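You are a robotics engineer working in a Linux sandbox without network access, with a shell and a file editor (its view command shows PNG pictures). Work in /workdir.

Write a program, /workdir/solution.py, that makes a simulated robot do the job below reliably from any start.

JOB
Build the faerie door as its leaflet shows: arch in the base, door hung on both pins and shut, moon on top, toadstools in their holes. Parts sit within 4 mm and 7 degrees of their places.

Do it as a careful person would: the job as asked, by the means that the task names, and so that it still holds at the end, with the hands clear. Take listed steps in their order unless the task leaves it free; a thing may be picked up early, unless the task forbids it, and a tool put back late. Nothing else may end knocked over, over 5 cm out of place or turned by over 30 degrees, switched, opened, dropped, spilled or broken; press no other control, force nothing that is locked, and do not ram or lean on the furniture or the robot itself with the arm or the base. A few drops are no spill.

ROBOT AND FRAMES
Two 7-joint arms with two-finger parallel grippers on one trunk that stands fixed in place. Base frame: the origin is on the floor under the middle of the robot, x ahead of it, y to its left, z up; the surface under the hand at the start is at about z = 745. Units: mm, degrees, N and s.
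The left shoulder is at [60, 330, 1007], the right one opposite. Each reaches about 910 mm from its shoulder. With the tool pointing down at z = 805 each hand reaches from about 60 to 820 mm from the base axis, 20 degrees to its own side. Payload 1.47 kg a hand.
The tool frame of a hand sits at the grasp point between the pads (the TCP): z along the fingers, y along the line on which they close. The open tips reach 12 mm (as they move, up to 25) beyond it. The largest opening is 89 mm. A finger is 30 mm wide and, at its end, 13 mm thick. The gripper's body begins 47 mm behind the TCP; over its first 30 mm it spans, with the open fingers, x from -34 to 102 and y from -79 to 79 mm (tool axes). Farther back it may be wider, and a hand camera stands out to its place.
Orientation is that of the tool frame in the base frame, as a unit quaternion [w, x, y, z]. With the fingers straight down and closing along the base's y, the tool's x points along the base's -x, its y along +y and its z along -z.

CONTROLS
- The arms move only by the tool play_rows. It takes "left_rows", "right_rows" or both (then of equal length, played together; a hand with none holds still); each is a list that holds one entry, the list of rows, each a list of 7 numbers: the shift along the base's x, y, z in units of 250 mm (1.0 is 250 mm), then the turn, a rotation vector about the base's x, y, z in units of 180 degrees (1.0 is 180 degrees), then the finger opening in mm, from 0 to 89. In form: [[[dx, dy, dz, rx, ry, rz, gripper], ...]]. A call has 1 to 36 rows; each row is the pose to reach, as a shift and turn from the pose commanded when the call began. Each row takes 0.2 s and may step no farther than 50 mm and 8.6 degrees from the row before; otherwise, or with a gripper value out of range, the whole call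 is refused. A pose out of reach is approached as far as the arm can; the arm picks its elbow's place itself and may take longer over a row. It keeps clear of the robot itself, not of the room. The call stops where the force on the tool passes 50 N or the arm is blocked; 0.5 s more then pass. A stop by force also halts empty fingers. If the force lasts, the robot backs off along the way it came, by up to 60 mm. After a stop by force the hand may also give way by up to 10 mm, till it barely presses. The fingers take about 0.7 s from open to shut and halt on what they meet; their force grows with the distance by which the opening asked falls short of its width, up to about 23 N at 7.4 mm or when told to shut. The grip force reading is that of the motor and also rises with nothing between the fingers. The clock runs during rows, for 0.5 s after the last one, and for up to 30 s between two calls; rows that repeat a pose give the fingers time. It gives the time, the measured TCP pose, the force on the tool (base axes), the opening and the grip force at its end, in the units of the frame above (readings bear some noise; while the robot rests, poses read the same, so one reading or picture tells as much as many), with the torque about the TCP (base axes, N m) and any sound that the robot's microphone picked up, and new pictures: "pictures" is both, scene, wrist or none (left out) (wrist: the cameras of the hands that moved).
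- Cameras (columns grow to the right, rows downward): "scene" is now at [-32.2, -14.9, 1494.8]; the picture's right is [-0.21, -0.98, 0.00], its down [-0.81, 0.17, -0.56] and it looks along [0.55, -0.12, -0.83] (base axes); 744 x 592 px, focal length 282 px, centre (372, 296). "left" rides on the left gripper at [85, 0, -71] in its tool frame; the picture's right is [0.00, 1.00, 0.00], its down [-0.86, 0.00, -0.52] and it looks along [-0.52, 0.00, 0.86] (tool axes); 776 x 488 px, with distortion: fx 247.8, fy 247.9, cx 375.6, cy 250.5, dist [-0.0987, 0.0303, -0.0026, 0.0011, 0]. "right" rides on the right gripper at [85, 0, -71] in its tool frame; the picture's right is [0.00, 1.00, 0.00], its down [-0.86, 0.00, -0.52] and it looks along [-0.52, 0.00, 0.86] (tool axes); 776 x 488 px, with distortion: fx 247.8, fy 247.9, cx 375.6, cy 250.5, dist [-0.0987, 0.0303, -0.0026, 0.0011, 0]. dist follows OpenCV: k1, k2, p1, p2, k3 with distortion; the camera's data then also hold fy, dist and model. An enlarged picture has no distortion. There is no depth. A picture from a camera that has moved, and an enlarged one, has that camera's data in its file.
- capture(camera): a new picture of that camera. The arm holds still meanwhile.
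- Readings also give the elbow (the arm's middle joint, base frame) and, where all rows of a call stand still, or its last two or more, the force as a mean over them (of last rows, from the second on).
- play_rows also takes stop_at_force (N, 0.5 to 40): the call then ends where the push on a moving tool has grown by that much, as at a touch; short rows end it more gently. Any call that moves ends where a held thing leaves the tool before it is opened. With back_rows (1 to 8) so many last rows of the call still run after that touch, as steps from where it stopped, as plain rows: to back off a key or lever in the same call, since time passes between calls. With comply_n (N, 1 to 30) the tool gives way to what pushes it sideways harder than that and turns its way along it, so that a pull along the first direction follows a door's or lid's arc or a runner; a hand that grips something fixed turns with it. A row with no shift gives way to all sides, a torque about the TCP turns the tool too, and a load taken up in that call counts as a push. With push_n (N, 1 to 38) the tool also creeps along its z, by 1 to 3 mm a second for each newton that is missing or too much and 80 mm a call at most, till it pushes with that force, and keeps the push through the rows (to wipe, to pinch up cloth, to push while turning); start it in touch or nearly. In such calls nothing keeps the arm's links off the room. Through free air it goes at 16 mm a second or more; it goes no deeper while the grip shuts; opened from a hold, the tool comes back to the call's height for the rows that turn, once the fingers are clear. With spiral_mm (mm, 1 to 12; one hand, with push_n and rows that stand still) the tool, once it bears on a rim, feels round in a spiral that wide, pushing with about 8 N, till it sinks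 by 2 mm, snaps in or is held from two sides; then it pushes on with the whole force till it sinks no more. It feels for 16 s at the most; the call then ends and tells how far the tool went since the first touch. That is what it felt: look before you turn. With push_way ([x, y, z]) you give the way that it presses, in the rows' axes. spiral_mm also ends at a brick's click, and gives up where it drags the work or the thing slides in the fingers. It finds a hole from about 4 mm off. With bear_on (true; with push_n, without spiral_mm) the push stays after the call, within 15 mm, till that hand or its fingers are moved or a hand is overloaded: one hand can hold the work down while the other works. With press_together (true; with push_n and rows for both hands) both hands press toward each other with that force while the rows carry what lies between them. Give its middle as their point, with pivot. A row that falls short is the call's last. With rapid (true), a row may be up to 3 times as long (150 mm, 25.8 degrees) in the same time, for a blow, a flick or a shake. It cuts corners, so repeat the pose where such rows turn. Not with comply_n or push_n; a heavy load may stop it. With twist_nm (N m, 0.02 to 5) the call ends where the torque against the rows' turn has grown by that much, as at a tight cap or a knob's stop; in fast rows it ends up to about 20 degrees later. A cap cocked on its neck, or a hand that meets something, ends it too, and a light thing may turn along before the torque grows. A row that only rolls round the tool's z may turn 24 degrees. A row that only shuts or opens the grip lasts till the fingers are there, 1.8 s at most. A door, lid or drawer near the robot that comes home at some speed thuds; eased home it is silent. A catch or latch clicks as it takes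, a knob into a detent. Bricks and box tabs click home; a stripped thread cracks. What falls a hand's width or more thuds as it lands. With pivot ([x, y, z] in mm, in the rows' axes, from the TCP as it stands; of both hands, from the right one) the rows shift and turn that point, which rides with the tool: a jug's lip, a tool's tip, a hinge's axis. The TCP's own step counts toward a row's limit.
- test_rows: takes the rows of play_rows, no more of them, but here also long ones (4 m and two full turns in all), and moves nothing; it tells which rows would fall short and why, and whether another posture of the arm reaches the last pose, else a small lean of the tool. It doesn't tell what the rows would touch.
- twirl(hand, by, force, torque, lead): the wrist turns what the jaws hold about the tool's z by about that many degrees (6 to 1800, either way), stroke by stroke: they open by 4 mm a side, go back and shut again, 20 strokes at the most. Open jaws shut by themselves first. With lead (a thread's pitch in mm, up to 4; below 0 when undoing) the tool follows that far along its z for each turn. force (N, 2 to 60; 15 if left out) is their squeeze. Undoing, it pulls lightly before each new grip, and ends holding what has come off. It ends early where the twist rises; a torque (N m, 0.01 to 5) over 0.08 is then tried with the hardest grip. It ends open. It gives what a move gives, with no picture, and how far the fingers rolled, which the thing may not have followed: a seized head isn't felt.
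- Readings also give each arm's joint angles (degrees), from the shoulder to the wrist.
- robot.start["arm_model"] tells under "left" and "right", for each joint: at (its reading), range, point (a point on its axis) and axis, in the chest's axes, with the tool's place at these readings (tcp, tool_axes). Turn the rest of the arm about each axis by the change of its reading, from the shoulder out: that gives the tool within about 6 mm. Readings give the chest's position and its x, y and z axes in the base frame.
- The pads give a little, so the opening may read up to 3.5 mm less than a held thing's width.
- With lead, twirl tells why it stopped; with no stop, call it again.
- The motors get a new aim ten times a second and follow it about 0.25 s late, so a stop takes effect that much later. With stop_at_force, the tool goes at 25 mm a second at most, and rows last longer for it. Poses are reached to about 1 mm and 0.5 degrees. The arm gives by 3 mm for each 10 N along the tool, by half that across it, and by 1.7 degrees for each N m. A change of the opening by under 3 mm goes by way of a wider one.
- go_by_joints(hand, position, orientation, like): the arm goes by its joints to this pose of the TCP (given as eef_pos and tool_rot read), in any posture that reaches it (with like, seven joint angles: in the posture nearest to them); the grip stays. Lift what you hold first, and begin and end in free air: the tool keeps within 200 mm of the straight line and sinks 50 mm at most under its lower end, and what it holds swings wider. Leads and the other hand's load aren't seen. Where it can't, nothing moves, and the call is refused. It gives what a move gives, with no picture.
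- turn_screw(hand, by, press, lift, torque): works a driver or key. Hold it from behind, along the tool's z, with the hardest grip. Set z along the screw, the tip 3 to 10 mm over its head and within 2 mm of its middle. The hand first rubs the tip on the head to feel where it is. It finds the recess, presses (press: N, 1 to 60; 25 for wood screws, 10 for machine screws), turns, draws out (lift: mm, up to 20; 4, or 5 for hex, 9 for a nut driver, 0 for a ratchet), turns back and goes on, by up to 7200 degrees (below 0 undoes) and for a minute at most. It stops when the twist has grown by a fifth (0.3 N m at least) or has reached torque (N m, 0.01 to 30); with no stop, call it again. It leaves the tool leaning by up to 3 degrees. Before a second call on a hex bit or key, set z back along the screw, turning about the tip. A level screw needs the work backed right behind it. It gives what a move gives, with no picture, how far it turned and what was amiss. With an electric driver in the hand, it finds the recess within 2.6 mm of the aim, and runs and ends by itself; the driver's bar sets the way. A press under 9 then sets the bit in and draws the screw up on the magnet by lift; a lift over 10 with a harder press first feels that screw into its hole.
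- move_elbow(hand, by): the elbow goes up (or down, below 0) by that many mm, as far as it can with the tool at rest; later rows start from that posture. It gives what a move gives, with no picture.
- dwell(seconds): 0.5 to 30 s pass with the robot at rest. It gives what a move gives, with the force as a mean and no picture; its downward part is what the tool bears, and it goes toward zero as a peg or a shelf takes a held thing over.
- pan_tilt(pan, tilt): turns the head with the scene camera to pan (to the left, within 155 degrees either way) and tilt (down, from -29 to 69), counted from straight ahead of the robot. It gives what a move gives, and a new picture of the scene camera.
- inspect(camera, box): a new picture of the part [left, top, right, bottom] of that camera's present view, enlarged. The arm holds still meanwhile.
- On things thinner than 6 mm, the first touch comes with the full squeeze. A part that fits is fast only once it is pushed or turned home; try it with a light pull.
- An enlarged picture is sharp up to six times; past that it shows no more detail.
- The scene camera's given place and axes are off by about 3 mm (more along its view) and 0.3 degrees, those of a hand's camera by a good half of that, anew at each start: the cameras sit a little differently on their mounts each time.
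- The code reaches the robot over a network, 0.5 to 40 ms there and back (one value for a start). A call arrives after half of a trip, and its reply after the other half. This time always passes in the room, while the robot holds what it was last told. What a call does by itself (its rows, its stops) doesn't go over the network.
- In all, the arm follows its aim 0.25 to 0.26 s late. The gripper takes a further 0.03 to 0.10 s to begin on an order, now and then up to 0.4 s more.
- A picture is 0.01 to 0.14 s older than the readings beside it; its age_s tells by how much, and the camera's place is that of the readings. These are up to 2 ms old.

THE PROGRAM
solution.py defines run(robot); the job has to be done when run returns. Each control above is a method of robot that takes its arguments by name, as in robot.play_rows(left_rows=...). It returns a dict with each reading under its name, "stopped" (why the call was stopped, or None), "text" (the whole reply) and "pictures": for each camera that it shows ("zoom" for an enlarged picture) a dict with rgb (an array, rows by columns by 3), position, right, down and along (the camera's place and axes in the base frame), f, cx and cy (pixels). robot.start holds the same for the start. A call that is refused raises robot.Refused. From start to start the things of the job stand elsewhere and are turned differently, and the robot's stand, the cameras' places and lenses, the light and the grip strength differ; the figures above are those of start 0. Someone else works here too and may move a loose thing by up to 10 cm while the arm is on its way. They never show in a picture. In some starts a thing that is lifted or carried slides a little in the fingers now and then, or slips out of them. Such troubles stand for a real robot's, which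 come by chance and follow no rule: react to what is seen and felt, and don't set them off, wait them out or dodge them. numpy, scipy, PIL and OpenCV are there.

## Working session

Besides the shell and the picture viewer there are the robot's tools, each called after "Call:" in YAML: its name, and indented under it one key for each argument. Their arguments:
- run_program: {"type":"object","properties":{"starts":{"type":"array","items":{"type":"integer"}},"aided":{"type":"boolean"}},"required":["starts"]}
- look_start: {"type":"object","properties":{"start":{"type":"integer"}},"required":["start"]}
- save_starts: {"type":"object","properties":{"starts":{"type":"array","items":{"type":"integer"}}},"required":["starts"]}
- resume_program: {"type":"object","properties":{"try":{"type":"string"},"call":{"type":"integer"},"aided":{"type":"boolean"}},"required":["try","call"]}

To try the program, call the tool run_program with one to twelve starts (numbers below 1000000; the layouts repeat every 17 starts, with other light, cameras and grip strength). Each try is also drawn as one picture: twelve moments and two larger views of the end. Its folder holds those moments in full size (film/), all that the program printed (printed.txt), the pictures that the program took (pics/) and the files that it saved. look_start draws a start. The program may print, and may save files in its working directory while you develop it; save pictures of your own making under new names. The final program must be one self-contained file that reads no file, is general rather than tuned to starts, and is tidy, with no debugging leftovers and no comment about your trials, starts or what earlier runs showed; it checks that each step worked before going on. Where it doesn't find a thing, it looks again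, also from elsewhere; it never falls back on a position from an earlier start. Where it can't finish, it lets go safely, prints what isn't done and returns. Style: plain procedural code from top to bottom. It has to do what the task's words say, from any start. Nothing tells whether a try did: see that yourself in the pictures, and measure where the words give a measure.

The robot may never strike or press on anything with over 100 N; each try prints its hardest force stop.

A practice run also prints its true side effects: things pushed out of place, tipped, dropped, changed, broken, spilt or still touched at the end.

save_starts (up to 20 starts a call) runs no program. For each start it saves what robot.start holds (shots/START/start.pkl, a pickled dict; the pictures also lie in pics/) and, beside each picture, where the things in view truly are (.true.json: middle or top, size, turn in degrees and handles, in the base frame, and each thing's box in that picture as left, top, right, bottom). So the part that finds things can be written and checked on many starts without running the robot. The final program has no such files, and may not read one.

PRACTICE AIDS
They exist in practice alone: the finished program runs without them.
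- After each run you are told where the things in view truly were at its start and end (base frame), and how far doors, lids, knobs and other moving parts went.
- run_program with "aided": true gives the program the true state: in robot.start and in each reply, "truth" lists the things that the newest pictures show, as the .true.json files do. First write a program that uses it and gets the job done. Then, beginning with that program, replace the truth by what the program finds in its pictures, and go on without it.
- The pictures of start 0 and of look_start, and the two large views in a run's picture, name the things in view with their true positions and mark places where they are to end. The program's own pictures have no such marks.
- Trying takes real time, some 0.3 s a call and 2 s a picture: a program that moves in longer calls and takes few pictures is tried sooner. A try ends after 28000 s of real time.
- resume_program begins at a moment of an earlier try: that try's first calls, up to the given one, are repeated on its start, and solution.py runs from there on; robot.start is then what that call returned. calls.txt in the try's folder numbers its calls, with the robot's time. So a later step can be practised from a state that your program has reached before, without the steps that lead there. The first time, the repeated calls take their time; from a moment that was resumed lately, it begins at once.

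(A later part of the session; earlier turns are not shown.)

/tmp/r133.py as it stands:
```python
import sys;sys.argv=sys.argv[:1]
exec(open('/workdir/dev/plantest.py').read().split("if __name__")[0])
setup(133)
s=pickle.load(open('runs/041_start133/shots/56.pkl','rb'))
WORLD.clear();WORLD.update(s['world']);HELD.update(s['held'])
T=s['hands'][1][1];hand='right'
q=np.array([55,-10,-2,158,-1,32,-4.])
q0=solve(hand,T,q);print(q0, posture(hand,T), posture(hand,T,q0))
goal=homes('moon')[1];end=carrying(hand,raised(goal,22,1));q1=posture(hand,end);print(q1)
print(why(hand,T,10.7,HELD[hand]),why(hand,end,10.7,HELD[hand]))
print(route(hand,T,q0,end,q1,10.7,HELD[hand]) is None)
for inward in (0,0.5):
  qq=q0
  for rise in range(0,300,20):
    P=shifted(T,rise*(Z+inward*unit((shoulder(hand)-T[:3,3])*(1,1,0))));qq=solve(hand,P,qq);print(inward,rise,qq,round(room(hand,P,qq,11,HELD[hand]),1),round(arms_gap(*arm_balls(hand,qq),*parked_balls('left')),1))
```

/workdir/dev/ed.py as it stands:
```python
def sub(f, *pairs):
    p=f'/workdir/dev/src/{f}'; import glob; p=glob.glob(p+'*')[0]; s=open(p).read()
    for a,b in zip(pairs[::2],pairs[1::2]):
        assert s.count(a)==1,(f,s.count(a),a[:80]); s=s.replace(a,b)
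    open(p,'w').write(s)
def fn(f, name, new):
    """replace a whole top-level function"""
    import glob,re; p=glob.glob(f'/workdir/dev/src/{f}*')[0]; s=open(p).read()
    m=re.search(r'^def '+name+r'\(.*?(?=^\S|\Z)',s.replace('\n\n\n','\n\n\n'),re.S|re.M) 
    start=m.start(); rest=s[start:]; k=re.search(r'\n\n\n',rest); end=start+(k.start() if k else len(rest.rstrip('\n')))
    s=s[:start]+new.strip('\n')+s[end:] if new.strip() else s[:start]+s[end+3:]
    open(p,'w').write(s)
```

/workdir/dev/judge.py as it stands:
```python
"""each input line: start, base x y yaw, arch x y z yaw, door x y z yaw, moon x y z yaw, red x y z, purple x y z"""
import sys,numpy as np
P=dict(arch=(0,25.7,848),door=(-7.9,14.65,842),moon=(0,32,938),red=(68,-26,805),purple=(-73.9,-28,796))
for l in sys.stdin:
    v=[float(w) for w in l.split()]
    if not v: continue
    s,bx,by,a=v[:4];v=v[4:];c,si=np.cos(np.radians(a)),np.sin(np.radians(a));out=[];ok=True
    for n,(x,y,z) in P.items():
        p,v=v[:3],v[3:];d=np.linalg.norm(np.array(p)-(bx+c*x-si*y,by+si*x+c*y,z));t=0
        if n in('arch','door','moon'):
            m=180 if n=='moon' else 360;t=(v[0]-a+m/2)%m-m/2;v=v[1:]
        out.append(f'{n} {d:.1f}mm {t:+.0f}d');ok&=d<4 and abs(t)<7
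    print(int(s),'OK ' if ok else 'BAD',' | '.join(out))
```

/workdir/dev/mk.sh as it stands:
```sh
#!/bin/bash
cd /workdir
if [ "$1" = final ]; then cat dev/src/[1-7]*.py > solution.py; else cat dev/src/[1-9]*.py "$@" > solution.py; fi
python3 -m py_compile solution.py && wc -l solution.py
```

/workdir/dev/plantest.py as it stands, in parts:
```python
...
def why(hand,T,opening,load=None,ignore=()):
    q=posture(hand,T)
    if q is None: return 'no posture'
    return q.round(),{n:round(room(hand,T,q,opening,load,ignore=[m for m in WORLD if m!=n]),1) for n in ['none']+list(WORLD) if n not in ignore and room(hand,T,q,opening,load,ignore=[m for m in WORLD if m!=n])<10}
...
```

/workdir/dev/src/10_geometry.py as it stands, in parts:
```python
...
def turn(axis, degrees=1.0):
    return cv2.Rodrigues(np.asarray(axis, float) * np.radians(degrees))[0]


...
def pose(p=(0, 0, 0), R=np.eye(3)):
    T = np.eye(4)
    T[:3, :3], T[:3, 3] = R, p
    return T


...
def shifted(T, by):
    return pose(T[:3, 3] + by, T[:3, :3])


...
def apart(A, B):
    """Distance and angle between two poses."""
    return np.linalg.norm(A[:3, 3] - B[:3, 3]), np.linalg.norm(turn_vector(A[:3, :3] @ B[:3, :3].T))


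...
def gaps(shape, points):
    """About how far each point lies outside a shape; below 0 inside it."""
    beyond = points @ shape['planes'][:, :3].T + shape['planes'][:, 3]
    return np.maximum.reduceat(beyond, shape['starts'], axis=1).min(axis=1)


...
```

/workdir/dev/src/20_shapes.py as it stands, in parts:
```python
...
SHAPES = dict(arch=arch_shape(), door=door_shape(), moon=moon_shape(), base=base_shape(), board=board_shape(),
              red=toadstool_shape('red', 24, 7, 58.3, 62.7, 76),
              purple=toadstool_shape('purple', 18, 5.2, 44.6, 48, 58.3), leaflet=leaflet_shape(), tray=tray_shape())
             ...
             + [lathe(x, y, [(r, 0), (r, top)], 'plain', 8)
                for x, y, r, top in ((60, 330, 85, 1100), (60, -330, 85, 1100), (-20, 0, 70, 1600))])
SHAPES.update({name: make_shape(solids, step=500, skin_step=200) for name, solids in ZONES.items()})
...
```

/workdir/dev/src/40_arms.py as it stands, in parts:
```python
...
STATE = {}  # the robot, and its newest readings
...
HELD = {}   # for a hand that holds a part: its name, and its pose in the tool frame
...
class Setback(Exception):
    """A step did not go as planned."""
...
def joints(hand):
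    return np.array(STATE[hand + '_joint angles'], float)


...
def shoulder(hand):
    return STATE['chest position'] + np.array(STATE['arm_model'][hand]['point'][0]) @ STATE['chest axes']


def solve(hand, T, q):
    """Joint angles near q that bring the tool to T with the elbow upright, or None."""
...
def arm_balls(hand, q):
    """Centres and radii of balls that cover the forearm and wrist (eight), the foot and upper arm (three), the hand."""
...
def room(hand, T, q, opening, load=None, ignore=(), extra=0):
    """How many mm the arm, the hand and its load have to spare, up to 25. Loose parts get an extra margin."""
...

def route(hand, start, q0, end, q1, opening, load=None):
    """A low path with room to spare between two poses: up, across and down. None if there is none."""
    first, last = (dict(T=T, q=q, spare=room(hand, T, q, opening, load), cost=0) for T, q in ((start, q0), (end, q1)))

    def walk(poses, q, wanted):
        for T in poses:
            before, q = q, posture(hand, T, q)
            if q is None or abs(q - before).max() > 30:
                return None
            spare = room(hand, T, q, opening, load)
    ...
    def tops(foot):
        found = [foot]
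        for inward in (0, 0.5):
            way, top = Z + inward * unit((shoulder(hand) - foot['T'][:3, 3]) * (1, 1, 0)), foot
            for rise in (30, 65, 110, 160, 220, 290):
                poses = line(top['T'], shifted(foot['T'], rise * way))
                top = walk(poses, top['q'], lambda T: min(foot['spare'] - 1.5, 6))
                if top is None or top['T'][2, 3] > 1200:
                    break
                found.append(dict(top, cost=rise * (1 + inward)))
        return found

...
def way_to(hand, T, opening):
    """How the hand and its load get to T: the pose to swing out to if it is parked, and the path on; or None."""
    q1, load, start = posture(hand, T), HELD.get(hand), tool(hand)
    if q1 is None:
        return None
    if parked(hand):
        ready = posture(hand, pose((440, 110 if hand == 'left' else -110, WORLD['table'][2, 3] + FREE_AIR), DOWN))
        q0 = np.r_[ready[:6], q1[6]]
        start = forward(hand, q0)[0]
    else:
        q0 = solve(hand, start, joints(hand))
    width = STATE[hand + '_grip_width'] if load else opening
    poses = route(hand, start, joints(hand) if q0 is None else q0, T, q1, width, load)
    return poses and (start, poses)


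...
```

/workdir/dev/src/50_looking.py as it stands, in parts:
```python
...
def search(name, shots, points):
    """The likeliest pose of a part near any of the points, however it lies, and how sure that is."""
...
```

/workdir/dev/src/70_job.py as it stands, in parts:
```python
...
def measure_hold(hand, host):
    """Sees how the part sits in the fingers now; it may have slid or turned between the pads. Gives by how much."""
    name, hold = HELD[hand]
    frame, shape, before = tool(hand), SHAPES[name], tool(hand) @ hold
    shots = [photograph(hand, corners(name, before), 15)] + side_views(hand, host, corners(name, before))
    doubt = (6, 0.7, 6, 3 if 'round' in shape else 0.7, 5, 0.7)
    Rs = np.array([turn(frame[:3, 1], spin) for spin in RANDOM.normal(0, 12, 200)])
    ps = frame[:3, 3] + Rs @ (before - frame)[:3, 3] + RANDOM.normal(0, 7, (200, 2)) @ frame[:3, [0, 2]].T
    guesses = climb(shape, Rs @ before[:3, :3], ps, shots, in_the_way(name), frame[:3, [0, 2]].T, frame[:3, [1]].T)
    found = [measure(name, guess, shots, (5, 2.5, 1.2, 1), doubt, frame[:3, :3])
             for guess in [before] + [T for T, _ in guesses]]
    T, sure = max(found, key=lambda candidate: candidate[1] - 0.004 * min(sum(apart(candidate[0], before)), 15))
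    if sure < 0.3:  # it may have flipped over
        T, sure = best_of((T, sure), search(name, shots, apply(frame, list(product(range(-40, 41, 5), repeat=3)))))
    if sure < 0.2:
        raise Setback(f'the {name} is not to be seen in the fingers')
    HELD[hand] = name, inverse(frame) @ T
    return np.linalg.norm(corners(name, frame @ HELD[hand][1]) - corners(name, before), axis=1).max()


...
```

```bash
cd /workdir && cat > /tmp/e6.py <<'E'
exec(open('/workdir/dev/ed.py').read())
sub('40','''def route(hand, start, q0, end, q1, opening, load=None):
    """A low path with room to spare between two poses: up, across and down. None if there is none."""''',
'''def route(hand, start, q0, end, q1, opening, load=None, enough=6):
    """A low path with enough room to spare between two poses: up, across and down. None if there is none."""''',
"lambda T: min(foot['spare'] - 1.5, 6))","lambda T: min(foot['spare'] - 1.5, enough))",
'''        q0 = solve(hand, start, joints(hand))
    width = STATE[hand + '_grip_width'] if load else opening
    poses = route(hand, start, joints(hand) if q0 is None else q0, T, q1, width, load)
''','''        q0 = solve(hand, start, joints(hand))
    ends, width = (start, joints(hand) if q0 is None else q0, T, q1), STATE[hand + '_grip_width'] if load else opening
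    poses = route(hand, *ends, width, load) or (load and route(hand, *ends, width, load, enough=0))
''')
sub('70','''        raise Setback(f'the {name} is not to be seen in the fingers')
''','''        raise Setback(f'the {name} is not to be seen in the fingers')
    if 'round' in shape:  # a turn about its own axis makes no difference
        T = min((T @ pose(R=turn(Z, spin)) for spin in range(0, 360, 2)), key=lambda same: apart(same, before)[1])
''')
E
python3 /tmp/e6.py && dev/mk.sh && awk 'length>120' dev/src/[1-7]*.py; cat >> /tmp/r133.py <<'E'
print([round(room(hand,P,solve(hand,P,q0),11,HELD[hand]),1) for P in [shifted(T,r*Z) for r in range(0,45,5)]])
print(route(hand,T,q0,end,q1,10.7,HELD[hand],0) is None)
E
python3 /tmp/r133.py | tail -2
```

```text
2106 solution.py
[np.float64(2.6), np.float64(0.7), np.float64(-1.3), np.float64(-1.1), np.float64(1.8), np.float64(4.7), np.float64(7.6), np.float64(10.4), np.float64(13.3)]
True
```

```bash
cd /workdir && cat >> /tmp/r133.py <<'E'
for r in (0,10,15,30):
    P=shifted(T,r*Z);qq=solve(hand,P,q0);b,rad=arm_balls(hand,qq)
    print(r,why(hand,P,11,HELD[hand])[1],gaps(SHAPES['bounds'],b[:8])-rad[:8]);
print(b[:8],shoulder(hand),STATE['chest position'])
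E
python3 /tmp/r133.py | tail -13
```

```text
True
0 {'bounds': np.float64(2.7)} [124.5  79.7  34.9   2.6  50.6  98.6 155.4 160.3]
10 {'bounds': np.float64(-1.1)} [124.5  81.6  38.8  -1.3  48.6  98.5 155.4 160.3]
15 {'bounds': np.float64(-1.1)} [124.3  82.5  40.7  -1.1  47.4  98.2 155.4 160.2]
30 {'bounds': np.float64(7.2)} [123.4  84.8  46.2   7.6  45.3  98.7 155.5 160.4]
[[  45.  -350.6 1303.4]
 [  77.8 -306.4 1259.8]
 [ 110.7 -262.2 1216.2]
 [ 143.6 -218.  1172.6]
 [ 176.5 -173.9 1129. ]
 [ 209.3 -129.7 1085.4]
 [ 254.8  -68.6 1102.9]
 [ 254.5  -69.  1037.9]] [  60.3 -330.  1006.9] [0.2, 0.0, 1006.9]
```

```bash
cd /workdir && cat > /tmp/e7.py <<'E'
exec(open('/workdir/dev/ed.py').read())
sub('20','((60, 330, 85, 1100), (60, -330, 85, 1100),','((60, 330, 85, 1070), (60, -330, 85, 1070),')
E
python3 /tmp/e7.py && dev/mk.sh && python3 /tmp/r133.py | sed -n 3,4p; rm -rf runs/00* runs/01*; du -sh runs
```

```text
2106 solution.py
(array([ 53., -10.,   0., 158.,  -0.,  33.,  -5.]), {}) (array([ 20.,  10.,   0., 101.,  -0.,  69.,  27.]), {})
False
14G	runs
```

Call:
run_program:
  starts: [143,144,145,146,147,148,149,150,151,152,153,154]

```text
start 143: the program ran to its end; ended at 518 s after 233 calls; force stops 0; side effects: none; picture: runs/043_start143/film.png
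truly, at the start (base frame, mm): mossy base middle [614.0, -78.0, 768.0], turned 91.0 degrees; stone arch middle [580.0, 140.0, 835.0], turned -90.0 degrees; teal faerie door middle [472.0, 148.0, 810.0], turned -90.0 degrees; gold moon topper middle [346.0, 112.0, 763.0], turned -75.0 degrees; red toadstool middle [479.0, 57.0, 792.0], turned 71.0 degrees; purple toadstool middle [378.0, -123.0, 783.0], turned -103.0 degrees; folded green t-shirt middle [507.0, 456.0, 776.0], turned -89.0 degrees; faerie door project board middle [517.0, 10.0, 755.0], turned -90.0 degrees; folded green t-shirt middle [517.0, 460.0, 755.0], turned -91.0 degrees
truly, at the end (base frame, mm): mossy base middle [614.0, -78.0, 768.0], turned 91.0 degrees; stone arch middle [589.0, -78.0, 848.0], turned 92.0 degrees; teal faerie door middle [600.0, -86.0, 842.0], turned 92.0 degrees; gold moon topper middle [583.0, -78.0, 938.0], turned -89.0 degrees; red toadstool middle [639.0, -9.0, 805.0], turned 74.0 degrees; purple toadstool middle [645.0, -151.0, 796.0], turned -101.0 degrees; folded green t-shirt middle [507.0, 456.0, 776.0], turned -89.0 degrees; folded green t-shirt middle [517.0, 460.0, 755.0], turned -91.0 degrees; purple t-shirt middle [531.0, -488.0, 783.0]
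The faerie door is built.
calls 233 pics 96 clock 517.5 real 507

start 144: the program ran to its end; ended at 522 s after 225 calls; force stops 0; side effects: none; picture: runs/043_start144/film.png
truly, at the start (base frame, mm): mossy base middle [490.0, -262.0, 768.0], turned -97.0 degrees; stone arch middle [521.0, 8.0, 835.0], turned -90.0 degrees; teal faerie door middle [413.0, 15.0, 810.0], turned -90.0 degrees; gold moon topper middle [633.0, -165.0, 763.0], turned 58.0 degrees; red toadstool middle [638.0, -81.0, 783.0], turned 9.0 degrees; purple toadstool middle [373.0, -399.0, 774.0], turned -138.0 degrees; faerie door project board middle [459.0, -123.0, 755.0], turned -90.0 degrees; folded green t-shirt middle [457.0, 305.0, 776.0], turned -89.0 degrees; folded green t-shirt middle [467.0, 310.0, 755.0], turned -91.0 degrees; purple t-shirt middle [481.0, -638.0, 783.0]; laundry tray middle [477.0, -630.0, 772.0], turned -90.0 degrees
truly, at the end (base frame, mm): mossy base middle [490.0, -262.0, 768.0], turned -97.0 degrees; stone arch middle [515.0, -265.0, 848.0], turned -98.0 degrees; teal faerie door middle [505.0, -256.0, 842.0], turned -97.0 degrees; gold moon topper middle [521.0, -266.0, 938.0], turned 83.0 degrees; red toadstool middle [455.0, -326.0, 805.0], turned 8.0 degrees; purple toadstool middle [471.0, -185.0, 796.0], turned -131.0 degrees; folded green t-shirt middle [457.0, 305.0, 776.0], turned -89.0 degrees; folded green t-shirt middle [467.0, 310.0, 755.0], turned -91.0 degrees; half moon middle [422.0, 503.0, 751.0], turned -65.0 degrees; sign letter a middle [337.0, 497.0, 751.0], turned -70.0 degrees
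The faerie door is built.
calls 225 pics 98 clock 521.7 real 510

start 145: the program ran to its end; ended at 536 s after 242 calls; force stops 0; side effects: none; picture: runs/043_start145/film.png
truly, at the start (base frame, mm): mossy base middle [633.0, -77.0, 768.0], turned -22.0 degrees; stone arch middle [582.0, 199.0, 835.0], turned -90.0 degrees; teal faerie door middle [473.0, 207.0, 810.0], turned -90.0 degrees; gold moon topper middle [343.0, 49.0, 763.0], turned 48.0 degrees; red toadstool middle [444.0, 106.0, 792.0], turned 72.0 degrees; purple toadstool middle [353.0, -148.0, 774.0], turned -32.0 degrees; faerie door project board middle [519.0, 69.0, 755.0], turned -90.0 degrees; folded green t-shirt middle [507.0, 505.0, 776.0], turned -89.0 degrees; folded green t-shirt middle [517.0, 509.0, 755.0], turned -91.0 degrees
truly, at the end (base frame, mm): mossy base middle [633.0, -77.0, 768.0], turned -22.0 degrees; stone arch middle [642.0, -54.0, 848.0], turned -22.0 degrees; teal faerie door middle [631.0, -61.0, 842.0], turned -21.0 degrees; gold moon topper middle [645.0, -48.0, 938.0], turned -22.0 degrees; red toadstool middle [687.0, -126.0, 805.0], turned 67.0 degrees; purple toadstool middle [554.0, -77.0, 796.0], turned -35.0 degrees; folded green t-shirt middle [507.0, 505.0, 776.0], turned -89.0 degrees; purple t-shirt middle [531.0, -438.0, 783.0]; folded green t-shirt middle [517.0, 509.0, 755.0], turned -91.0 degrees
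The faerie door is built.
calls 242 pics 102 clock 535.6 real 547

start 146: the program ran to its end; ended at 510 s after 225 calls; force stops 0; side effects: none; picture: runs/043_start146/film.png
truly, at the start (base frame, mm): mossy base middle [571.0, -259.0, 768.0], turned -26.0 degrees; stone arch middle [531.0, 40.0, 835.0], turned -90.0 degrees; teal faerie door middle [422.0, 48.0, 810.0], turned -90.0 degrees; gold moon topper middle [442.0, -49.0, 772.0], turned 76.0 degrees; red toadstool middle [307.0, -134.0, 783.0], turned -164.0 degrees; purple toadstool middle [391.0, -312.0, 783.0], turned -21.0 degrees; faerie door project board middle [467.0, -90.0, 755.0], turned -90.0 degrees; purple t-shirt middle [481.0, -588.0, 783.0]; laundry tray middle [477.0, -580.0, 772.0], turned -90.0 degrees; folded green t-shirt middle [457.0, 355.0, 776.0], turned -89.0 degrees
truly, at the end (base frame, mm): mossy base middle [571.0, -259.0, 768.0], turned -26.0 degrees; stone arch middle [582.0, -236.0, 848.0], turned -26.0 degrees; teal faerie door middle [570.0, -242.0, 842.0], turned -25.0 degrees; gold moon topper middle [584.0, -230.0, 938.0], turned 154.0 degrees; red toadstool middle [622.0, -313.0, 805.0], turned -163.0 degrees; purple toadstool middle [493.0, -254.0, 796.0], turned -21.0 degrees; folded green t-shirt middle [457.0, 355.0, 776.0], turned -89.0 degrees; folded green t-shirt middle [467.0, 359.0, 755.0], turned -91.0 degrees; half moon middle [422.0, 553.0, 751.0], turned -65.0 degrees; sign letter a middle [337.0, 547.0, 751.0], turned -70.0 degrees
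The faerie door is built.
calls 225 pics 97 clock 510.2 real 495

start 147: the program ran to its end; ended at 526 s after 269 calls; force stops 0; side effects: none; picture: runs/043_start147/film.png
truly, at the start (base frame, mm): mossy base middle [480.0, -65.0, 768.0], turned -134.0 degrees; stone arch middle [484.0, 213.0, 835.0], turned -92.0 degrees; teal faerie door middle [376.0, 225.0, 810.0], turned -92.0 degrees; gold moon topper middle [307.0, 163.0, 772.0], turned -128.0 degrees; red toadstool middle [322.0, -233.0, 783.0], turned 139.0 degrees; purple toadstool middle [408.0, 138.0, 783.0], turned 166.0 degrees; faerie door project board middle [416.0, 85.0, 755.0], turned -92.0 degrees; door leaflet middle [731.0, 200.0, 878.0], turned -89.0 degrees; purple t-shirt middle [431.0, -438.0, 783.0]; laundry tray middle [427.0, -430.0, 772.0], turned -90.0 degrees
truly, at the end (base frame, mm): mossy base middle [480.0, -65.0, 768.0], turned -134.0 degrees; stone arch middle [498.0, -82.0, 848.0], turned -134.0 degrees; teal faerie door middle [495.0, -70.0, 842.0], turned -133.0 degrees; gold moon topper middle [502.0, -87.0, 938.0], turned -134.0 degrees; red toadstool middle [413.0, -96.0, 805.0], turned -174.0 degrees; purple toadstool middle [510.0, 7.0, 796.0], turned 166.0 degrees; purple t-shirt middle [431.0, -438.0, 783.0]; folded green t-shirt middle [407.0, 505.0, 776.0], turned -89.0 degrees; laundry tray middle [427.0, -430.0, 772.0], turned -90.0 degrees; folded green t-shirt middle [417.0, 510.0, 755.0], turned -91.0 degrees
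The faerie door is built.
calls 269 pics 112 clock 526.4 real 533

start 148: the program ran to its end; ended at 556 s after 264 calls; force stops 0; side effects: none; picture: runs/043_start148/film.png
truly, at the start (base frame, mm): mossy base middle [506.0, -314.0, 768.0], turned -147.0 degrees; stone arch middle [594.0, 11.0, 835.0], turned -97.0 degrees; teal faerie door middle [487.0, 33.0, 810.0], turned -97.0 degrees; gold moon topper middle [496.0, -68.0, 772.0], turned -113.0 degrees; red toadstool middle [346.0, -216.0, 783.0], turned 123.0 degrees; purple toadstool middle [377.0, -92.0, 783.0], turned 131.0 degrees; faerie door project board middle [514.0, -110.0, 755.0], turned -97.0 degrees; purple t-shirt middle [531.0, -588.0, 783.0]; laundry tray middle [527.0, -580.0, 772.0], turned -90.0 degrees
truly, at the end (base frame, mm): mossy base middle [506.0, -314.0, 768.0], turned -147.0 degrees; stone arch middle [520.0, -335.0, 848.0], turned -147.0 degrees; teal faerie door middle [521.0, -322.0, 842.0], turned -146.0 degrees; gold moon topper middle [523.0, -340.0, 938.0], turned -147.0 degrees; red toadstool middle [434.0, -329.0, 805.0], turned 121.0 degrees; purple toadstool middle [552.0, -250.0, 796.0], turned 123.0 degrees; folded green t-shirt middle [507.0, 355.0, 776.0], turned -89.0 degrees; folded green t-shirt middle [517.0, 359.0, 755.0], turned -91.0 degrees; sign letter a middle [387.0, 547.0, 751.0], turned -70.0 degrees
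purple: the purple has slid too far in the fingers
The faerie door is built.
calls 264 pics 105 clock 555.9 real 546

start 149: the program ran to its end; ended at 533 s after 265 calls; force stops 0; side effects: none; picture: runs/043_start149/film.png
truly, at the start (base frame, mm): mossy base middle [481.0, -158.0, 768.0], turned 161.0 degrees; stone arch middle [513.0, 103.0, 835.0], turned -94.0 degrees; teal faerie door middle [405.0, 119.0, 810.0], turned -94.0 degrees; gold moon topper middle [620.0, 96.0, 763.0], turned -90.0 degrees; red toadstool middle [305.0, -9.0, 792.0], turned -121.0 degrees; purple toadstool middle [365.0, -344.0, 774.0], turned -115.0 degrees; faerie door project board middle [440.0, -22.0, 755.0], turned -94.0 degrees; purple t-shirt middle [481.0, -538.0, 783.0]; door leaflet middle [770.0, 159.0, 878.0], turned -97.0 degrees; laundry tray middle [477.0, -530.0, 772.0], turned -90.0 degrees; folded green t-shirt middle [457.0, 405.0, 776.0], turned -89.0 degrees; folded green t-shirt middle [467.0, 410.0, 755.0], turned -91.0 degrees
truly, at the end (base frame, mm): mossy base middle [481.0, -158.0, 768.0], turned 161.0 degrees; stone arch middle [473.0, -181.0, 848.0], turned 161.0 degrees; teal faerie door middle [484.0, -174.0, 842.0], turned 162.0 degrees; gold moon topper middle [471.0, -187.0, 938.0], turned -20.0 degrees; red toadstool middle [425.0, -110.0, 805.0], turned -119.0 degrees; purple toadstool middle [561.0, -154.0, 796.0], turned -72.0 degrees; folded green t-shirt middle [457.0, 405.0, 776.0], turned -89.0 degrees; folded green t-shirt middle [467.0, 410.0, 755.0], turned -91.0 degrees
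The faerie door is built.
calls 265 pics 107 clock 533.1 real 538

start 150: the program ran to its end; ended at 595 s after 246 calls; force stops 0; side effects: none; picture: runs/043_start150/film.png
truly, at the start (base frame, mm): mossy base middle [544.0, -176.0, 768.0], turned -7.0 degrees; stone arch middle [481.0, 90.0, 835.0], turned -90.0 degrees; teal faerie door middle [372.0, 98.0, 810.0], turned -90.0 degrees; gold moon topper middle [251.0, -76.0, 763.0], turned 58.0 degrees; red toadstool middle [503.0, -50.0, 792.0], turned -34.0 degrees; purple toadstool middle [390.0, 16.0, 783.0], turned 121.0 degrees; faerie door project board middle [417.0, -40.0, 755.0], turned -90.0 degrees; folded green t-shirt middle [407.0, 405.0, 776.0], turned -89.0 degrees; door leaflet middle [732.0, 179.0, 878.0], turned -86.0 degrees
truly, at the end (base frame, mm): mossy base middle [544.0, -176.0, 768.0], turned -7.0 degrees; stone arch middle [548.0, -152.0, 848.0], turned -7.0 degrees; teal faerie door middle [539.0, -161.0, 842.0], turned -7.0 degrees; gold moon topper middle [549.0, -145.0, 938.0], turned -7.0 degrees; red toadstool middle [609.0, -211.0, 805.0], turned -7.0 degrees; purple toadstool middle [468.0, -196.0, 796.0], turned 121.0 degrees; folded green t-shirt middle [407.0, 405.0, 776.0], turned -89.0 degrees; folded green t-shirt middle [417.0, 409.0, 755.0], turned -91.0 degrees; purple t-shirt middle [431.0, -538.0, 783.0]
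red: the red is not where it was
The faerie door is built.
calls 246 pics 101 clock 595.0 real 571

start 151: the program ran to its end; ended at 586 s after 269 calls; force stops 0; side effects: none; picture: runs/043_start151/film.png
truly, at the start (base frame, mm): mossy base middle [489.0, -66.0, 768.0], turned -154.0 degrees; stone arch middle [488.0, 109.0, 835.0], turned -91.0 degrees; teal faerie door middle [380.0, 118.0, 810.0], turned -91.0 degrees; gold moon topper middle [262.0, 51.0, 763.0], turned 141.0 degrees; red toadstool middle [604.0, 148.0, 762.0], turned 98.0 degrees; purple toadstool middle [234.0, -173.0, 774.0], turned -16.0 degrees; faerie door project board middle [422.0, -20.0, 755.0], turned -91.0 degrees; folded green t-shirt middle [407.0, 455.0, 776.0], turned -89.0 degrees; folded green t-shirt middle [417.0, 460.0, 755.0], turned -91.0 degrees; purple t-shirt middle [431.0, -488.0, 783.0]; laundry tray middle [427.0, -480.0, 772.0], turned -90.0 degrees; door leaflet middle [738.0, 209.0, 878.0], turned -89.0 degrees
truly, at the end (base frame, mm): mossy base middle [489.0, -66.0, 768.0], turned -154.0 degrees; stone arch middle [499.0, -89.0, 848.0], turned -154.0 degrees; teal faerie door middle [502.0, -76.0, 842.0], turned -154.0 degrees; gold moon topper middle [502.0, -94.0, 938.0], turned -154.0 degrees; red toadstool middle [416.0, -72.0, 805.0], turned 35.0 degrees; purple toadstool middle [543.0, -8.0, 796.0], turned -14.0 degrees; folded green t-shirt middle [407.0, 455.0, 776.0], turned -89.0 degrees; folded green t-shirt middle [417.0, 460.0, 755.0], turned -91.0 degrees; purple t-shirt middle [431.0, -488.0, 783.0]; laundry tray middle [427.0, -480.0, 772.0], turned -90.0 degrees
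red: the red has slid too far in the fingers
the red left the fingers
The faerie door is built.
calls 269 pics 109 clock 586.1 real 593

start 152: the program ran to its end; ended at 524 s after 254 calls; force stops 0; side effects: none; picture: runs/043_start152/film.png
truly, at the start (base frame, mm): mossy base middle [511.0, -66.0, 768.0], turned -172.0 degrees; stone arch middle [478.0, 102.0, 835.0], turned -90.0 degrees; teal faerie door middle [370.0, 111.0, 810.0], turned -90.0 degrees; gold moon topper middle [345.0, -332.0, 763.0], turned -19.0 degrees; red toadstool middle [302.0, -32.0, 792.0], turned 170.0 degrees; purple toadstool middle [236.0, -282.0, 774.0], turned 96.0 degrees; folded green t-shirt middle [407.0, 405.0, 776.0], turned -89.0 degrees; faerie door project board middle [414.0, -27.0, 755.0], turned -90.0 degrees; folded green t-shirt middle [417.0, 410.0, 755.0], turned -91.0 degrees; door leaflet middle [745.0, 173.0, 878.0], turned -90.0 degrees
truly, at the end (base frame, mm): mossy base middle [511.0, -66.0, 768.0], turned -172.0 degrees; stone arch middle [514.0, -90.0, 848.0], turned -172.0 degrees; teal faerie door middle [520.0, -79.0, 842.0], turned -171.0 degrees; gold moon topper middle [515.0, -96.0, 938.0], turned 8.0 degrees; red toadstool middle [439.0, -49.0, 805.0], turned 169.0 degrees; purple toadstool middle [579.0, -27.0, 796.0], turned 96.0 degrees; folded green t-shirt middle [407.0, 405.0, 776.0], turned -89.0 degrees; folded green t-shirt middle [417.0, 410.0, 755.0], turned -91.0 degrees; purple t-shirt middle [431.0, -538.0, 783.0]
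The faerie door is built.
calls 254 pics 106 clock 524.1 real 541

start 153: the program ran to its end; ended at 576 s after 245 calls; force stops 0; side effects: none; picture: runs/043_start153/film.png
truly, at the start (base frame, mm): mossy base middle [449.0, -344.0, 768.0], turned -12.0 degrees; stone arch middle [502.0, -11.0, 835.0], turned -98.0 degrees; teal faerie door middle [396.0, 12.0, 810.0], turned -98.0 degrees; gold moon topper middle [492.0, -106.0, 772.0], turned -176.0 degrees; red toadstool middle [359.0, -208.0, 792.0], turned 141.0 degrees; purple toadstool middle [344.0, -21.0, 783.0], turned -62.0 degrees; faerie door project board middle [421.0, -131.0, 755.0], turned -98.0 degrees; purple t-shirt middle [431.0, -588.0, 783.0]; door leaflet middle [715.0, 87.0, 878.0], turned -90.0 degrees; laundry tray middle [427.0, -580.0, 772.0], turned -90.0 degrees
truly, at the end (base frame, mm): mossy base middle [449.0, -344.0, 768.0], turned -12.0 degrees; stone arch middle [454.0, -320.0, 848.0], turned -12.0 degrees; teal faerie door middle [444.0, -329.0, 842.0], turned -12.0 degrees; gold moon topper middle [454.0, -313.0, 938.0], turned 169.0 degrees; red toadstool middle [511.0, -384.0, 805.0], turned 141.0 degrees; purple toadstool middle [371.0, -358.0, 796.0], turned -55.0 degrees; folded green t-shirt middle [407.0, 355.0, 776.0], turned -89.0 degrees; folded green t-shirt middle [417.0, 360.0, 755.0], turned -91.0 degrees; half moon middle [372.0, 553.0, 751.0], turned -65.0 degrees
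The faerie door is built.
calls 245 pics 100 clock 576.4 real 563

start 154: the program ran to its end; ended at 645 s after 324 calls; force stops 0; side effects: none; picture: runs/043_start154/film.png
truly, at the start (base frame, mm): mossy base middle [437.0, -92.0, 768.0], turned -81.0 degrees; stone arch middle [490.0, 109.0, 835.0], turned -90.0 degrees; teal faerie door middle [382.0, 118.0, 810.0], turned -90.0 degrees; gold moon topper middle [247.0, -91.0, 763.0], turned 95.0 degrees; red toadstool middle [327.0, 129.0, 792.0], turned -171.0 degrees; purple toadstool middle [434.0, -266.0, 774.0], turned -134.0 degrees; folded green t-shirt middle [407.0, 455.0, 776.0], turned -89.0 degrees; faerie door project board middle [426.0, -20.0, 755.0], turned -90.0 degrees; door leaflet middle [727.0, 261.0, 878.0], turned -85.0 degrees; folded green t-shirt middle [417.0, 459.0, 755.0], turned -91.0 degrees
truly, at the end (base frame, mm): mossy base middle [437.0, -92.0, 768.0], turned -81.0 degrees; stone arch middle [462.0, -89.0, 848.0], turned -81.0 degrees; teal faerie door middle [450.0, -83.0, 842.0], turned -82.0 degrees; gold moon topper middle [468.0, -88.0, 938.0], turned 99.0 degrees; red toadstool middle [421.0, -164.0, 805.0], turned -144.0 degrees; purple toadstool middle [397.0, -25.0, 796.0], turned -137.0 degrees; folded green t-shirt middle [407.0, 455.0, 776.0], turned -89.0 degrees; folded green t-shirt middle [417.0, 459.0, 755.0], turned -91.0 degrees; purple t-shirt middle [431.0, -488.0, 783.0]; laundry tray middle [427.0, -480.0, 772.0], turned -90.0 degrees
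red: the red is not where it was
The faerie door is built.
calls 324 pics 134 clock 645.1 real 649
```

```bash
cd /workdir && python3 dev/judge.py <<'E' | cut -c1-110
143 614 -78 91 589 -78 848 92 600 -86 842 92 583 -78 938 -89 639 -9 805 645 -151 796
144 490 -262 -97 515 -265 848 -98 505 -256 842 -97 521 -266 938 83 455 -326 805 471 -185 796
145 633 -77 -22 642 -54 848 -22 631 -61 842 -21 645 -48 938 -22 687 -126 805 554 -77 796
146 571 -259 -26 582 -236 848 -26 570 -242 842 -25 584 -230 938 154 622 -313 805 493 -254 796
147 480 -65 -134 498 -82 848 -134 495 -70 842 -133 502 -87 938 -134 413 -96 805 510 7 796
148 506 -314 -147 520 -335 848 -147 521 -322 842 -146 523 -340 938 -147 434 -329 805 552 -250 796
149 481 -158 161 473 -181 848 161 484 -174 842 162 471 -187 938 -20 425 -110 805 561 -154 796
150 544 -176 -7 548 -152 848 -7 539 -161 842 -7 549 -145 938 -7 609 -211 805 468 -196 796
151 489 -66 -154 499 -89 848 -154 502 -76 842 -154 502 -94 938 -154 416 -72 805 543 -8 796
152 511 -66 -172 514 -90 848 -172 520 -79 842 -171 515 -96 938 8 439 -49 805 579 -27 796
153 449 -344 -12 454 -320 848 -12 444 -329 842 -12 454 -313 938 169 511 -384 805 371 -358 796
154 437 -92 -81 462 -89 848 -81 450 -83 842 -82 468 -88 938 99 421 -164 805 397 -25 796
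E
grep -B10 -A14 -m1 "slid too far" runs/043_start148/log.txt | cut -c1-200; echo; grep -B10 -A18 -m1 "slid too far" runs/043_start151/log.txt | cut -c1-200
```

```text
143 OK  arch 0.8mm +1d | door 0.5mm +1d | moon 1.1mm +0d | red 0.6mm +0d | purple 1.8mm +0d
144 OK  arch 0.5mm -1d | door 0.5mm +0d | moon 0.8mm +0d | red 1.0mm +0d | purple 0.3mm +0d
145 OK  arch 1.0mm +0d | door 0.6mm +1d | moon 0.7mm +0d | red 0.9mm +0d | purple 1.7mm +0d
146 OK  arch 0.3mm +0d | door 0.5mm +1d | moon 1.1mm +0d | red 1.5mm +0d | purple 2.3mm +0d
147 OK  arch 1.0mm +0d | door 1.1mm +1d | moon 1.0mm +0d | red 1.1mm +0d | purple 1.3mm +0d
148 OK  arch 0.6mm +0d | door 0.4mm +1d | moon 0.9mm +0d | red 0.8mm +0d | purple 0.8mm +0d
149 OK  arch 1.4mm +0d | door 0.5mm +1d | moon 1.3mm -1d | red 1.3mm +0d | purple 1.9mm +0d
150 OK  arch 1.7mm +0d | door 1.2mm +0d | moon 1.3mm +0d | red 1.1mm +0d | purple 1.4mm +0d
151 OK  arch 1.3mm +0d | door 0.6mm +0d | moon 1.3mm +0d | red 0.7mm +0d | purple 0.5mm +0d
152 OK  arch 1.6mm +0d | door 1.0mm +1d | moon 1.7mm +0d | red 1.3mm +0d | purple 1.6mm +0d
153 OK  arch 1.2mm +0d | door 1.0mm +0d | moon 1.7mm +1d | red 1.0mm +0d | purple 2.0mm +0d
154 OK  arch 1.1mm +0d | door 1.1mm -1d | moon 1.2mm +0d | red 1.2mm +0d | purple 1.8mm +0d
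209  447s    play r 1 <377.0,-91.9,847.0 yaw85.2 z(0.005,0.001,-1.00)> e [-0.4  1.3  0.7] 0.3 F [0.6 0.  0.2] w 49.9 q [ 22  -3  15 142   1  40 -49]   
210  448s    play r 10 <377.2,-91.8,809.7 yaw85.2 z(0.005,0.001,-1.00)> e [-0.1  0.1 -1. ] 0.1 F [ 0.3  0.  -0.3] w 49.9 q [ 22   3  15 144  -2  34 -47] 4  
211  449s    play r 1 <377.2,-91.8,809.7 yaw85.2 z(0.005,0.001,-1.00)> e [-0.2 -1.  -0.1] 0.1 F [0.2 0.1 0.6] w 49.9 q [ 22   2  15 144  -2  34 -47] 4  
212  450s    play r 1 <377.2,-91.8,809.7 yaw85.2 z(0.005,0.001,-1.00)> e [ 0.   0.2 -1.1] 0.1 F [ 0.6 -1.  -0.4] w 49.9 q [ 22   3  15 144  -2  34 -47] 4  
213  450s    play r 1 <377.2,-91.8,809.7 yaw85.2 z(0.005,0.001,-1.00)> e [0.1 0.4 0.1] 0.1 F [ 0.9 -0.5  0.5] w 49.9 q [ 22   3  15 144  -2  34 -47] 4  
214  452s    play r 6 <377.3,-91.4,809.8 yaw85.2 z(0.004,-0.002,-1.00)> e [ 0.  -0.1  0.1] 0.5 F [ 0.7 -0.8  0.5] w 34.4 q [ 22   2  15 144  -1  33 -48]   
215  454s    play r 11 <377.3,-91.5,834.9 yaw85.2 z(0.005,0.007,-1.00)> e [ 1.5 -0.2  0.8] 0.2 F [-0.1 -0.8  1. ] w 34.4 q [ 21  -1  15 143   1  38 -49]   
215  454s   put right goal(base<-73.9,-28.0,13.0 yaw140.0 z(0.000,0.000,1.00)>) 
218  459s    search purple -> [<371.1,-115.5,866.0 yaw-178.8 z(0.117,0.867,-0.48)>,0.36] (1.2s)
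218  459s    hold purple #85 [0.37, 0.43] shift [-23.8  -5.7 -86.6] turn [   5.2 -119.3    0.5] [0.3, 0.29, 0.22, 0.33, 0.31, 0.29, 0.27, 0.2, 0.27, 0.31, 0.38, 0.24, 0.36, 0.15] 
218  459s    !! put the purple has slid too far in the fingers
218  459s   recover 
218  459s    put_down right 
219  465s     play r 28 <378.8,-91.7,754.4 yaw85.2 z(0.002,0.007,-1.00)> e [-0.5  0.  55.4] 0.2 F [-0.5 -0.3  0. ] w 34.4 q [ 21   3  15 144  -1  33 -48] 4 ose now lies on the row's line, as far along
219  465s     let_go right 
220  466s      play r 6 <378.3,-91.7,809.8 yaw85.2 z(0.005,0.007,-1.00)> e [0. 0. 0.] 0.0 F [-0.3 -0.1 -0.1] w 48.0 q [ 21   3  15 144  -1  34 -48]   
221  467s      play r 13 <377.9,-92.2,889.4 yaw85.2 z(0.005,0.007,-1.00)> e [0.9 0.1 0.4] 0.0 F [-0.5  0.1  0.2] w 48.0 q [ 22  -8  15 139   3  48 -51]   
222  469s    play r 13 <378.7,-92.3,1099.8 yaw85.2 z(0.005,0.007,-1.00)> e [ 0.  -1.3 -0.3] 0.5 F [ 1.2  0.3 -0.5] w 48.0 q [ 21 -16  13 111   4  84 -52]   
222  469s   locate purple 
223  472s    play r 13 <377.3,-47.5,937.7 yaw90.0 z(-0.000,-0.259,-0.97)> e [0.5 2.2 0.3] 0.1 F [ 0.2 -0.5 -0.4] w 88.3 q [ 25   2  22 118 -12  71 -38]   
225  476s    play r 19 <401.6,-72.5,937.7 yaw-0.0 z(-0.259,0.000,-0.97)> e [-2.9 -0.2  0.4] 0.1 F [-0.7  0.7  0.4] w 88.3 q [ 19   3  14 117   8  73  30]   
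226  477s    measure purple [#88,#89] <371.4,-114.9,843.8 yaw-8.4 z(0.105,0.835,-0.54)> sure 0.12 moved [3.9 3.7] 
226  477s    measure purple [#88,#89] <386.6,-29.1,804.1 yaw-12.5 z(-0.211,-0.954,0.21)> sure 0.13 moved [12.4 17.3] 
226  478s    search purple -> [<378.3,-91.7,753.5 yaw-50.2 z(-0.001,-0.001,1.00)>,0.77] (0.8s)
226  478s   locate -> True

167  362s    measure red [#66] <566.8,151.6,750.6 yaw84.2 z(0.955,-0.097,0.28)> sure 0.67 moved [0.4 0.1] 
168  363s    play r 1 <592.4,149.0,823.4 yaw-5.8 z(0.108,-0.011,-0.99)> e [0.  0.4 0.2] 0.2 F [-0.2 -0.4 -0.2] w 28.5 q [42 58  3 54 -8 65 53]   
169  365s    play r 12 <597.4,148.5,776.7 yaw-5.8 z(0.108,-0.011,-0.99)> e [-0.1  0.8 -0.2] 0.2 F [-0.3  0.4 -0.7] w 28.5 q [42 63  3 53 -9 60 53] 4  
170  365s    play r 1 <597.4,148.5,776.7 yaw-5.8 z(0.108,-0.011,-0.99)> e [ 0.7 -0.   1.1] 0.6 F [-0.5  0.5  0.2] w 28.5 q [41 62  3 54 -8 60 52] 4  
171  366s    play r 1 <597.4,148.5,776.7 yaw-5.8 z(0.108,-0.011,-0.99)> e [-0.5 -0.1 -1.6] 0.2 F [ 0.1  0.2 -0.1] w 28.5 q [42 62  3 54 -9 60 53] 4  
172  366s    play r 1 <597.4,148.5,776.7 yaw-5.8 z(0.108,-0.011,-0.99)> e [0.5 0.2 1. ] 0.1 F [ 0.5 -0.4  0.2] w 28.5 q [42 62  3 53 -9 61 53] 4  
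173  368s    play r 6 <597.9,148.7,777.7 yaw-5.9 z(0.109,-0.012,-0.99)> e [ 0.  -0.1  0. ] 0.3 F [ 0.2  0.8 -0.3] w 13.5 q [41 63  3 52 -8 61 52]   
174  371s    play r 11 <597.9,148.6,802.7 yaw-5.9 z(0.103,-0.011,-0.99)> e [-0.6  0.2 -0.3] 0.0 F [ 0.5 -0.6  0.2] w 13.5 q [41 61  3 52 -8 64 52]   
174  371s   put right goal(base<68.0,-26.0,13.0 yaw-140.0 z(0.000,0.000,1.00)>) 
177  374s    hold red #67 [0.66, 0.44] shift [ 1.3 -1.3 -9.2] turn [ -0.  -21.3   0.7] [0.15, 0.39] 
177  374s    !! put the red has slid too far in the fingers
177  374s   recover 
177  374s    put_down right 
177  374s     put right goal(board<-34.0,-34.8,33.0 yaw0.0 z(0.000,-1.000,0.00)>) 
180  378s      hold red #70 [0.65, 0.43] shift [ 0.2 -0.6  0.7] turn [-0.1  0.7  0.3] [0.44, 0.44] 
181  387s      !! put the red left the fingers
181  387s     !! put_down the red left the fingers
181  387s   locate red 
181  387s    survey 
182  390s     play r 15 <484.3,85.7,1091.0 yaw84.5 z(-0.042,0.002,-1.00)> e [ 0.  -0.3 -0.1] 0.2 F [-0.2 -0.6  0.1] w 0.0 q [ 28  31  27  56 -11  97 -34]   
183  393s     play r 18 <459.2,120.3,1012.3 yaw30.0 z(0.000,0.000,-1.00)> e [-0.   0.2 -0. ] 0.4 F [ 0.3 -0.4  0.5] w 88.8 q [35 27 19 75 -8 80 23]   
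185  398s     play r 29 <471.7,-228.7,993.5 yaw-60.0 z(-0.129,0.224,-0.97)> e [0.  0.  0.4] 0.2 F [ 0.3 -0.6 -0.6] w 88.8 q [  9  -5  -2 118  14  74  62]   
188  405s     play r 38 <371.6,70.4,993.5 yaw120.0 z(0.129,-0.224,-0.97)> e [ 0.3  0.1 -0.4] 0.2 F [0.6 0.  0.5] w 88.8 q [ 36  13  25  97 -19  79 -54]   
189  406s     measure base [#73,#74,#75] <488.5,-65.6,753.8 yaw-154.0 z(-0.000,0.000,1.00)> sure 0.61 moved [0.2 0.1] 
189  406s     measure board [#73,#74,#75] <422.2,-20.8,745.0 yaw-90.9 z(-0.000,0.000,1.00)> sure 0.32 moved [1.6 0.2] 
190  408s     play r 7 <368.0,77.3,1082.1 yaw120.1 z(0.129,-0.228,-0.97)> e [-0.1 -0.4 -0.5] 0.2 F [-0.1  1.6  0.7] w 88.8 q [ 38  14  26  82 -19  94 -57]   
193  413s     align base [0.6 0.  1.3] [0.0, 0.0, 0.02] 0.64
193  413s     measure leaflet [#76] <735.8,209.0,745.0 yaw-89.3 z(-0.000,-0.000,1.00)> sure 0.35 moved [0.7 0. ] 
193  414s     measure door [#73,#74,#75,#76] <497.3,-83.8,785.2 yaw-153.5 z(-0.008,-0.014,1.00)> sure 0.60 moved [1.7 0.5] 
```

```bash
cd /workdir && python3 /tmp/v.py 043_start148 85 86 87; cat /tmp/v.py; grep -h " hold " runs/04[13]_*/log.txt | sed 's/.*hold \([a-z]*\).*\] \[\([0-9.]*\),.*/\1 \2/' | awk '{n[$1]++; if($2<0.3)a[$1]++; if($2<0.4)b[$1]++} END{for(k in n)print k,n[k],a[k],b[k]}'
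```

```text
import pickle,cv2,sys,numpy as np
exec(open('/workdir/dev/off.py').read())
run=sys.argv[1];ims=[]
for n in sys.argv[2:]:
    p=pickle.load(open(f'/workdir/runs/{run}/shots/{n}.pkl','rb'));im=cv2.imdecode(p['jpg'],1)[...,::-1].copy()
    cv2.putText(im,f"{n} {p['cam']}",(5,30),0,1,(0,255,255),2);ims.append(im)
sheet(ims,3,w=520,h=350)
purple 88  3
red 80 3 3
moon 85  
arch 73  
door 100  
```

View /tmp/a.png

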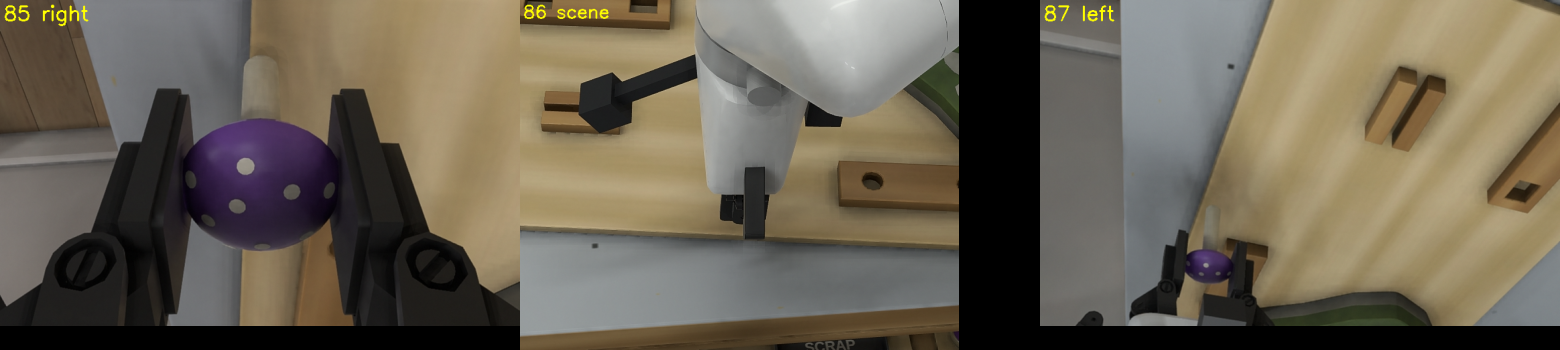

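```bash
cd /workdir && grep -A1 " search [a-z]* ->" runs/0[2-4]*/log.txt | grep " hold " | sed 's#runs/##; s#/log.txt-# #' | awk '{$2="";$3="";print}' | cut -c1-210 | tail -50
```

```text
041_start134   hold red #87 [0.45, 0.69] shift [0.4 0.1 0.4] turn [44. 0.9 -2.1] [0.27, 0.27, 0.09, 0.06, 0.28, 0.17, 0.06, 0.02]
041_start134   hold red #90 [0.31, 0.53] shift [-1.3 -0. 2.6] turn [-0. 0.8 -0.4] [0.24, 0.24, 0.08, 0.08, 0.11, 0.11, 0.09, 0.03]
043_start148   hold purple #85 [0.37, 0.43] shift [-23.8 -5.7 -86.6] turn [ 5.2 -119.3 0.5] [0.3, 0.29, 0.22, 0.33, 0.31, 0.29, 0.27, 0.2, 0.27, 0.31, 0.38, 0.24, 0.36, 0.15]
```

```bash
cd /workdir && ls -d runs/0* | cut -c6-8 | uniq -c | tr '\n' ' '; echo; python3 - <<'E'
import glob,re
for f in sorted(glob.glob('/workdir/runs/0*/log.txt')):
    for l in open(f):
        m=re.search(r'hold (\w+) #(\d+) (\[.*?\]) shift \[(.*?)\] turn \[(.*?)\] (\[.*?\])',l)
        if m:
            sh=[float(x) for x in m[4].split()];t=[float(x) for x in m[5].split()]
            if max(map(abs,t))>12 or max(map(abs,sh))>10: print(f.split('/')[3],m[1],m[2],sh,t,m[6][:90])
E
```

```text
     10 020       6 021       1 023       4 024      10 025      10 026      10 027       6 028       1 029      10 030      10 031      12 032      12 033       1 035       1 036      12 037       4 038       6 039       3 040      12 041      12 043 
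024_start19 red 147 [10.7, -0.7, 15.6] [-0.2, -6.6, 0.1] [0.04, 0.44, 0.75]
024_start29 red 110 [-48.9, 0.8, 1.8] [0.3, 32.9, 0.1] [0.0, 0.64, 0.2, 0.18]
025_start45 door 30 [-1.0, -1.1, 16.4] [0.3, 0.1, -0.6] [0.46, 0.73]
026_start57 moon 59 [0.4, 1.1, 4.9] [0.7, -27.0, -0.4] [0.26, 0.22, 0.58]
028_start28 moon 54 [-24.9, -0.7, 5.1] [-0.4, -14.2, -0.2] [0.18, 0.41]
028_start28 moon 91 [0.2, 0.3, 0.5] [-0.4, -16.7, -0.2] [0.4, 0.66]
028_start28 door 121 [-6.6, -0.7, 16.3] [0.2, -3.1, -0.4] [0.33, 0.78]
030_start83 red 73 [21.1, 0.2, -15.7] [-0.7, -80.9, 1.1] [0.02, 0.73, 0.27, 0.18]
031_start87 door 36 [15.2, -1.1, 26.4] [0.7, 6.8, 0.3] [0.16, 0.72]
031_start88 door 36 [-2.5, -1.2, 19.1] [0.9, -0.4, -0.7] [0.38, 0.84]
032_start106 door 45 [0.6, -1.3, 15.7] [0.6, -0.5, 1.1] [0.31, 0.5]
032_start106 door 49 [-4.3, 4.3, 15.9] [-2.0, -0.0, -1.4] [0.4, 0.83]
032_start97 arch 17 [-0.2, -0.2, 19.9] [-0.2, 0.0, 0.2] [0.36, 0.79]
032_start97 arch 21 [0.5, 0.6, 19.9] [-0.2, 0.1, -0.3] [0.34, 0.79]
037_start119 door 34 [0.6, 1.6, 14.9] [-0.4, 0.2, -0.1] [0.48, 0.11, 0.6]
037_start122 moon 52 [6.9, 1.1, -9.7] [0.5, 35.2, 0.2] [0.51, 0.64, 0.21]
038_start11 arch 17 [1.4, 1.5, 12.3] [-0.8, 0.0, -0.1] [0.72, 0.74]
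039_start11 door 46 [-1.2, -0.9, 13.4] [0.5, -0.5, 0.1] [0.44, 0.73]
041_start134 red 87 [0.4, 0.1, 0.4] [44.0, 0.9, -2.1] [0.27, 0.27, 0.09, 0.06, 0.28, 0.17, 0.06, 0.02]
043_start148 purple 85 [-23.8, -5.7, -86.6] [5.2, -119.3, 0.5] [0.3, 0.29, 0.22, 0.33, 0.31, 0.29, 0.27, 0.2, 0.27, 0.31, 0.38, 0.24, 0.36, 0.15]
043_start149 door 36 [-2.4, -1.1, 13.7] [0.6, -0.7, -0.3] [0.81, 0.81]
043_start151 red 67 [1.3, -1.3, -9.2] [-0.0, -21.3, 0.7] [0.15, 0.39]
```

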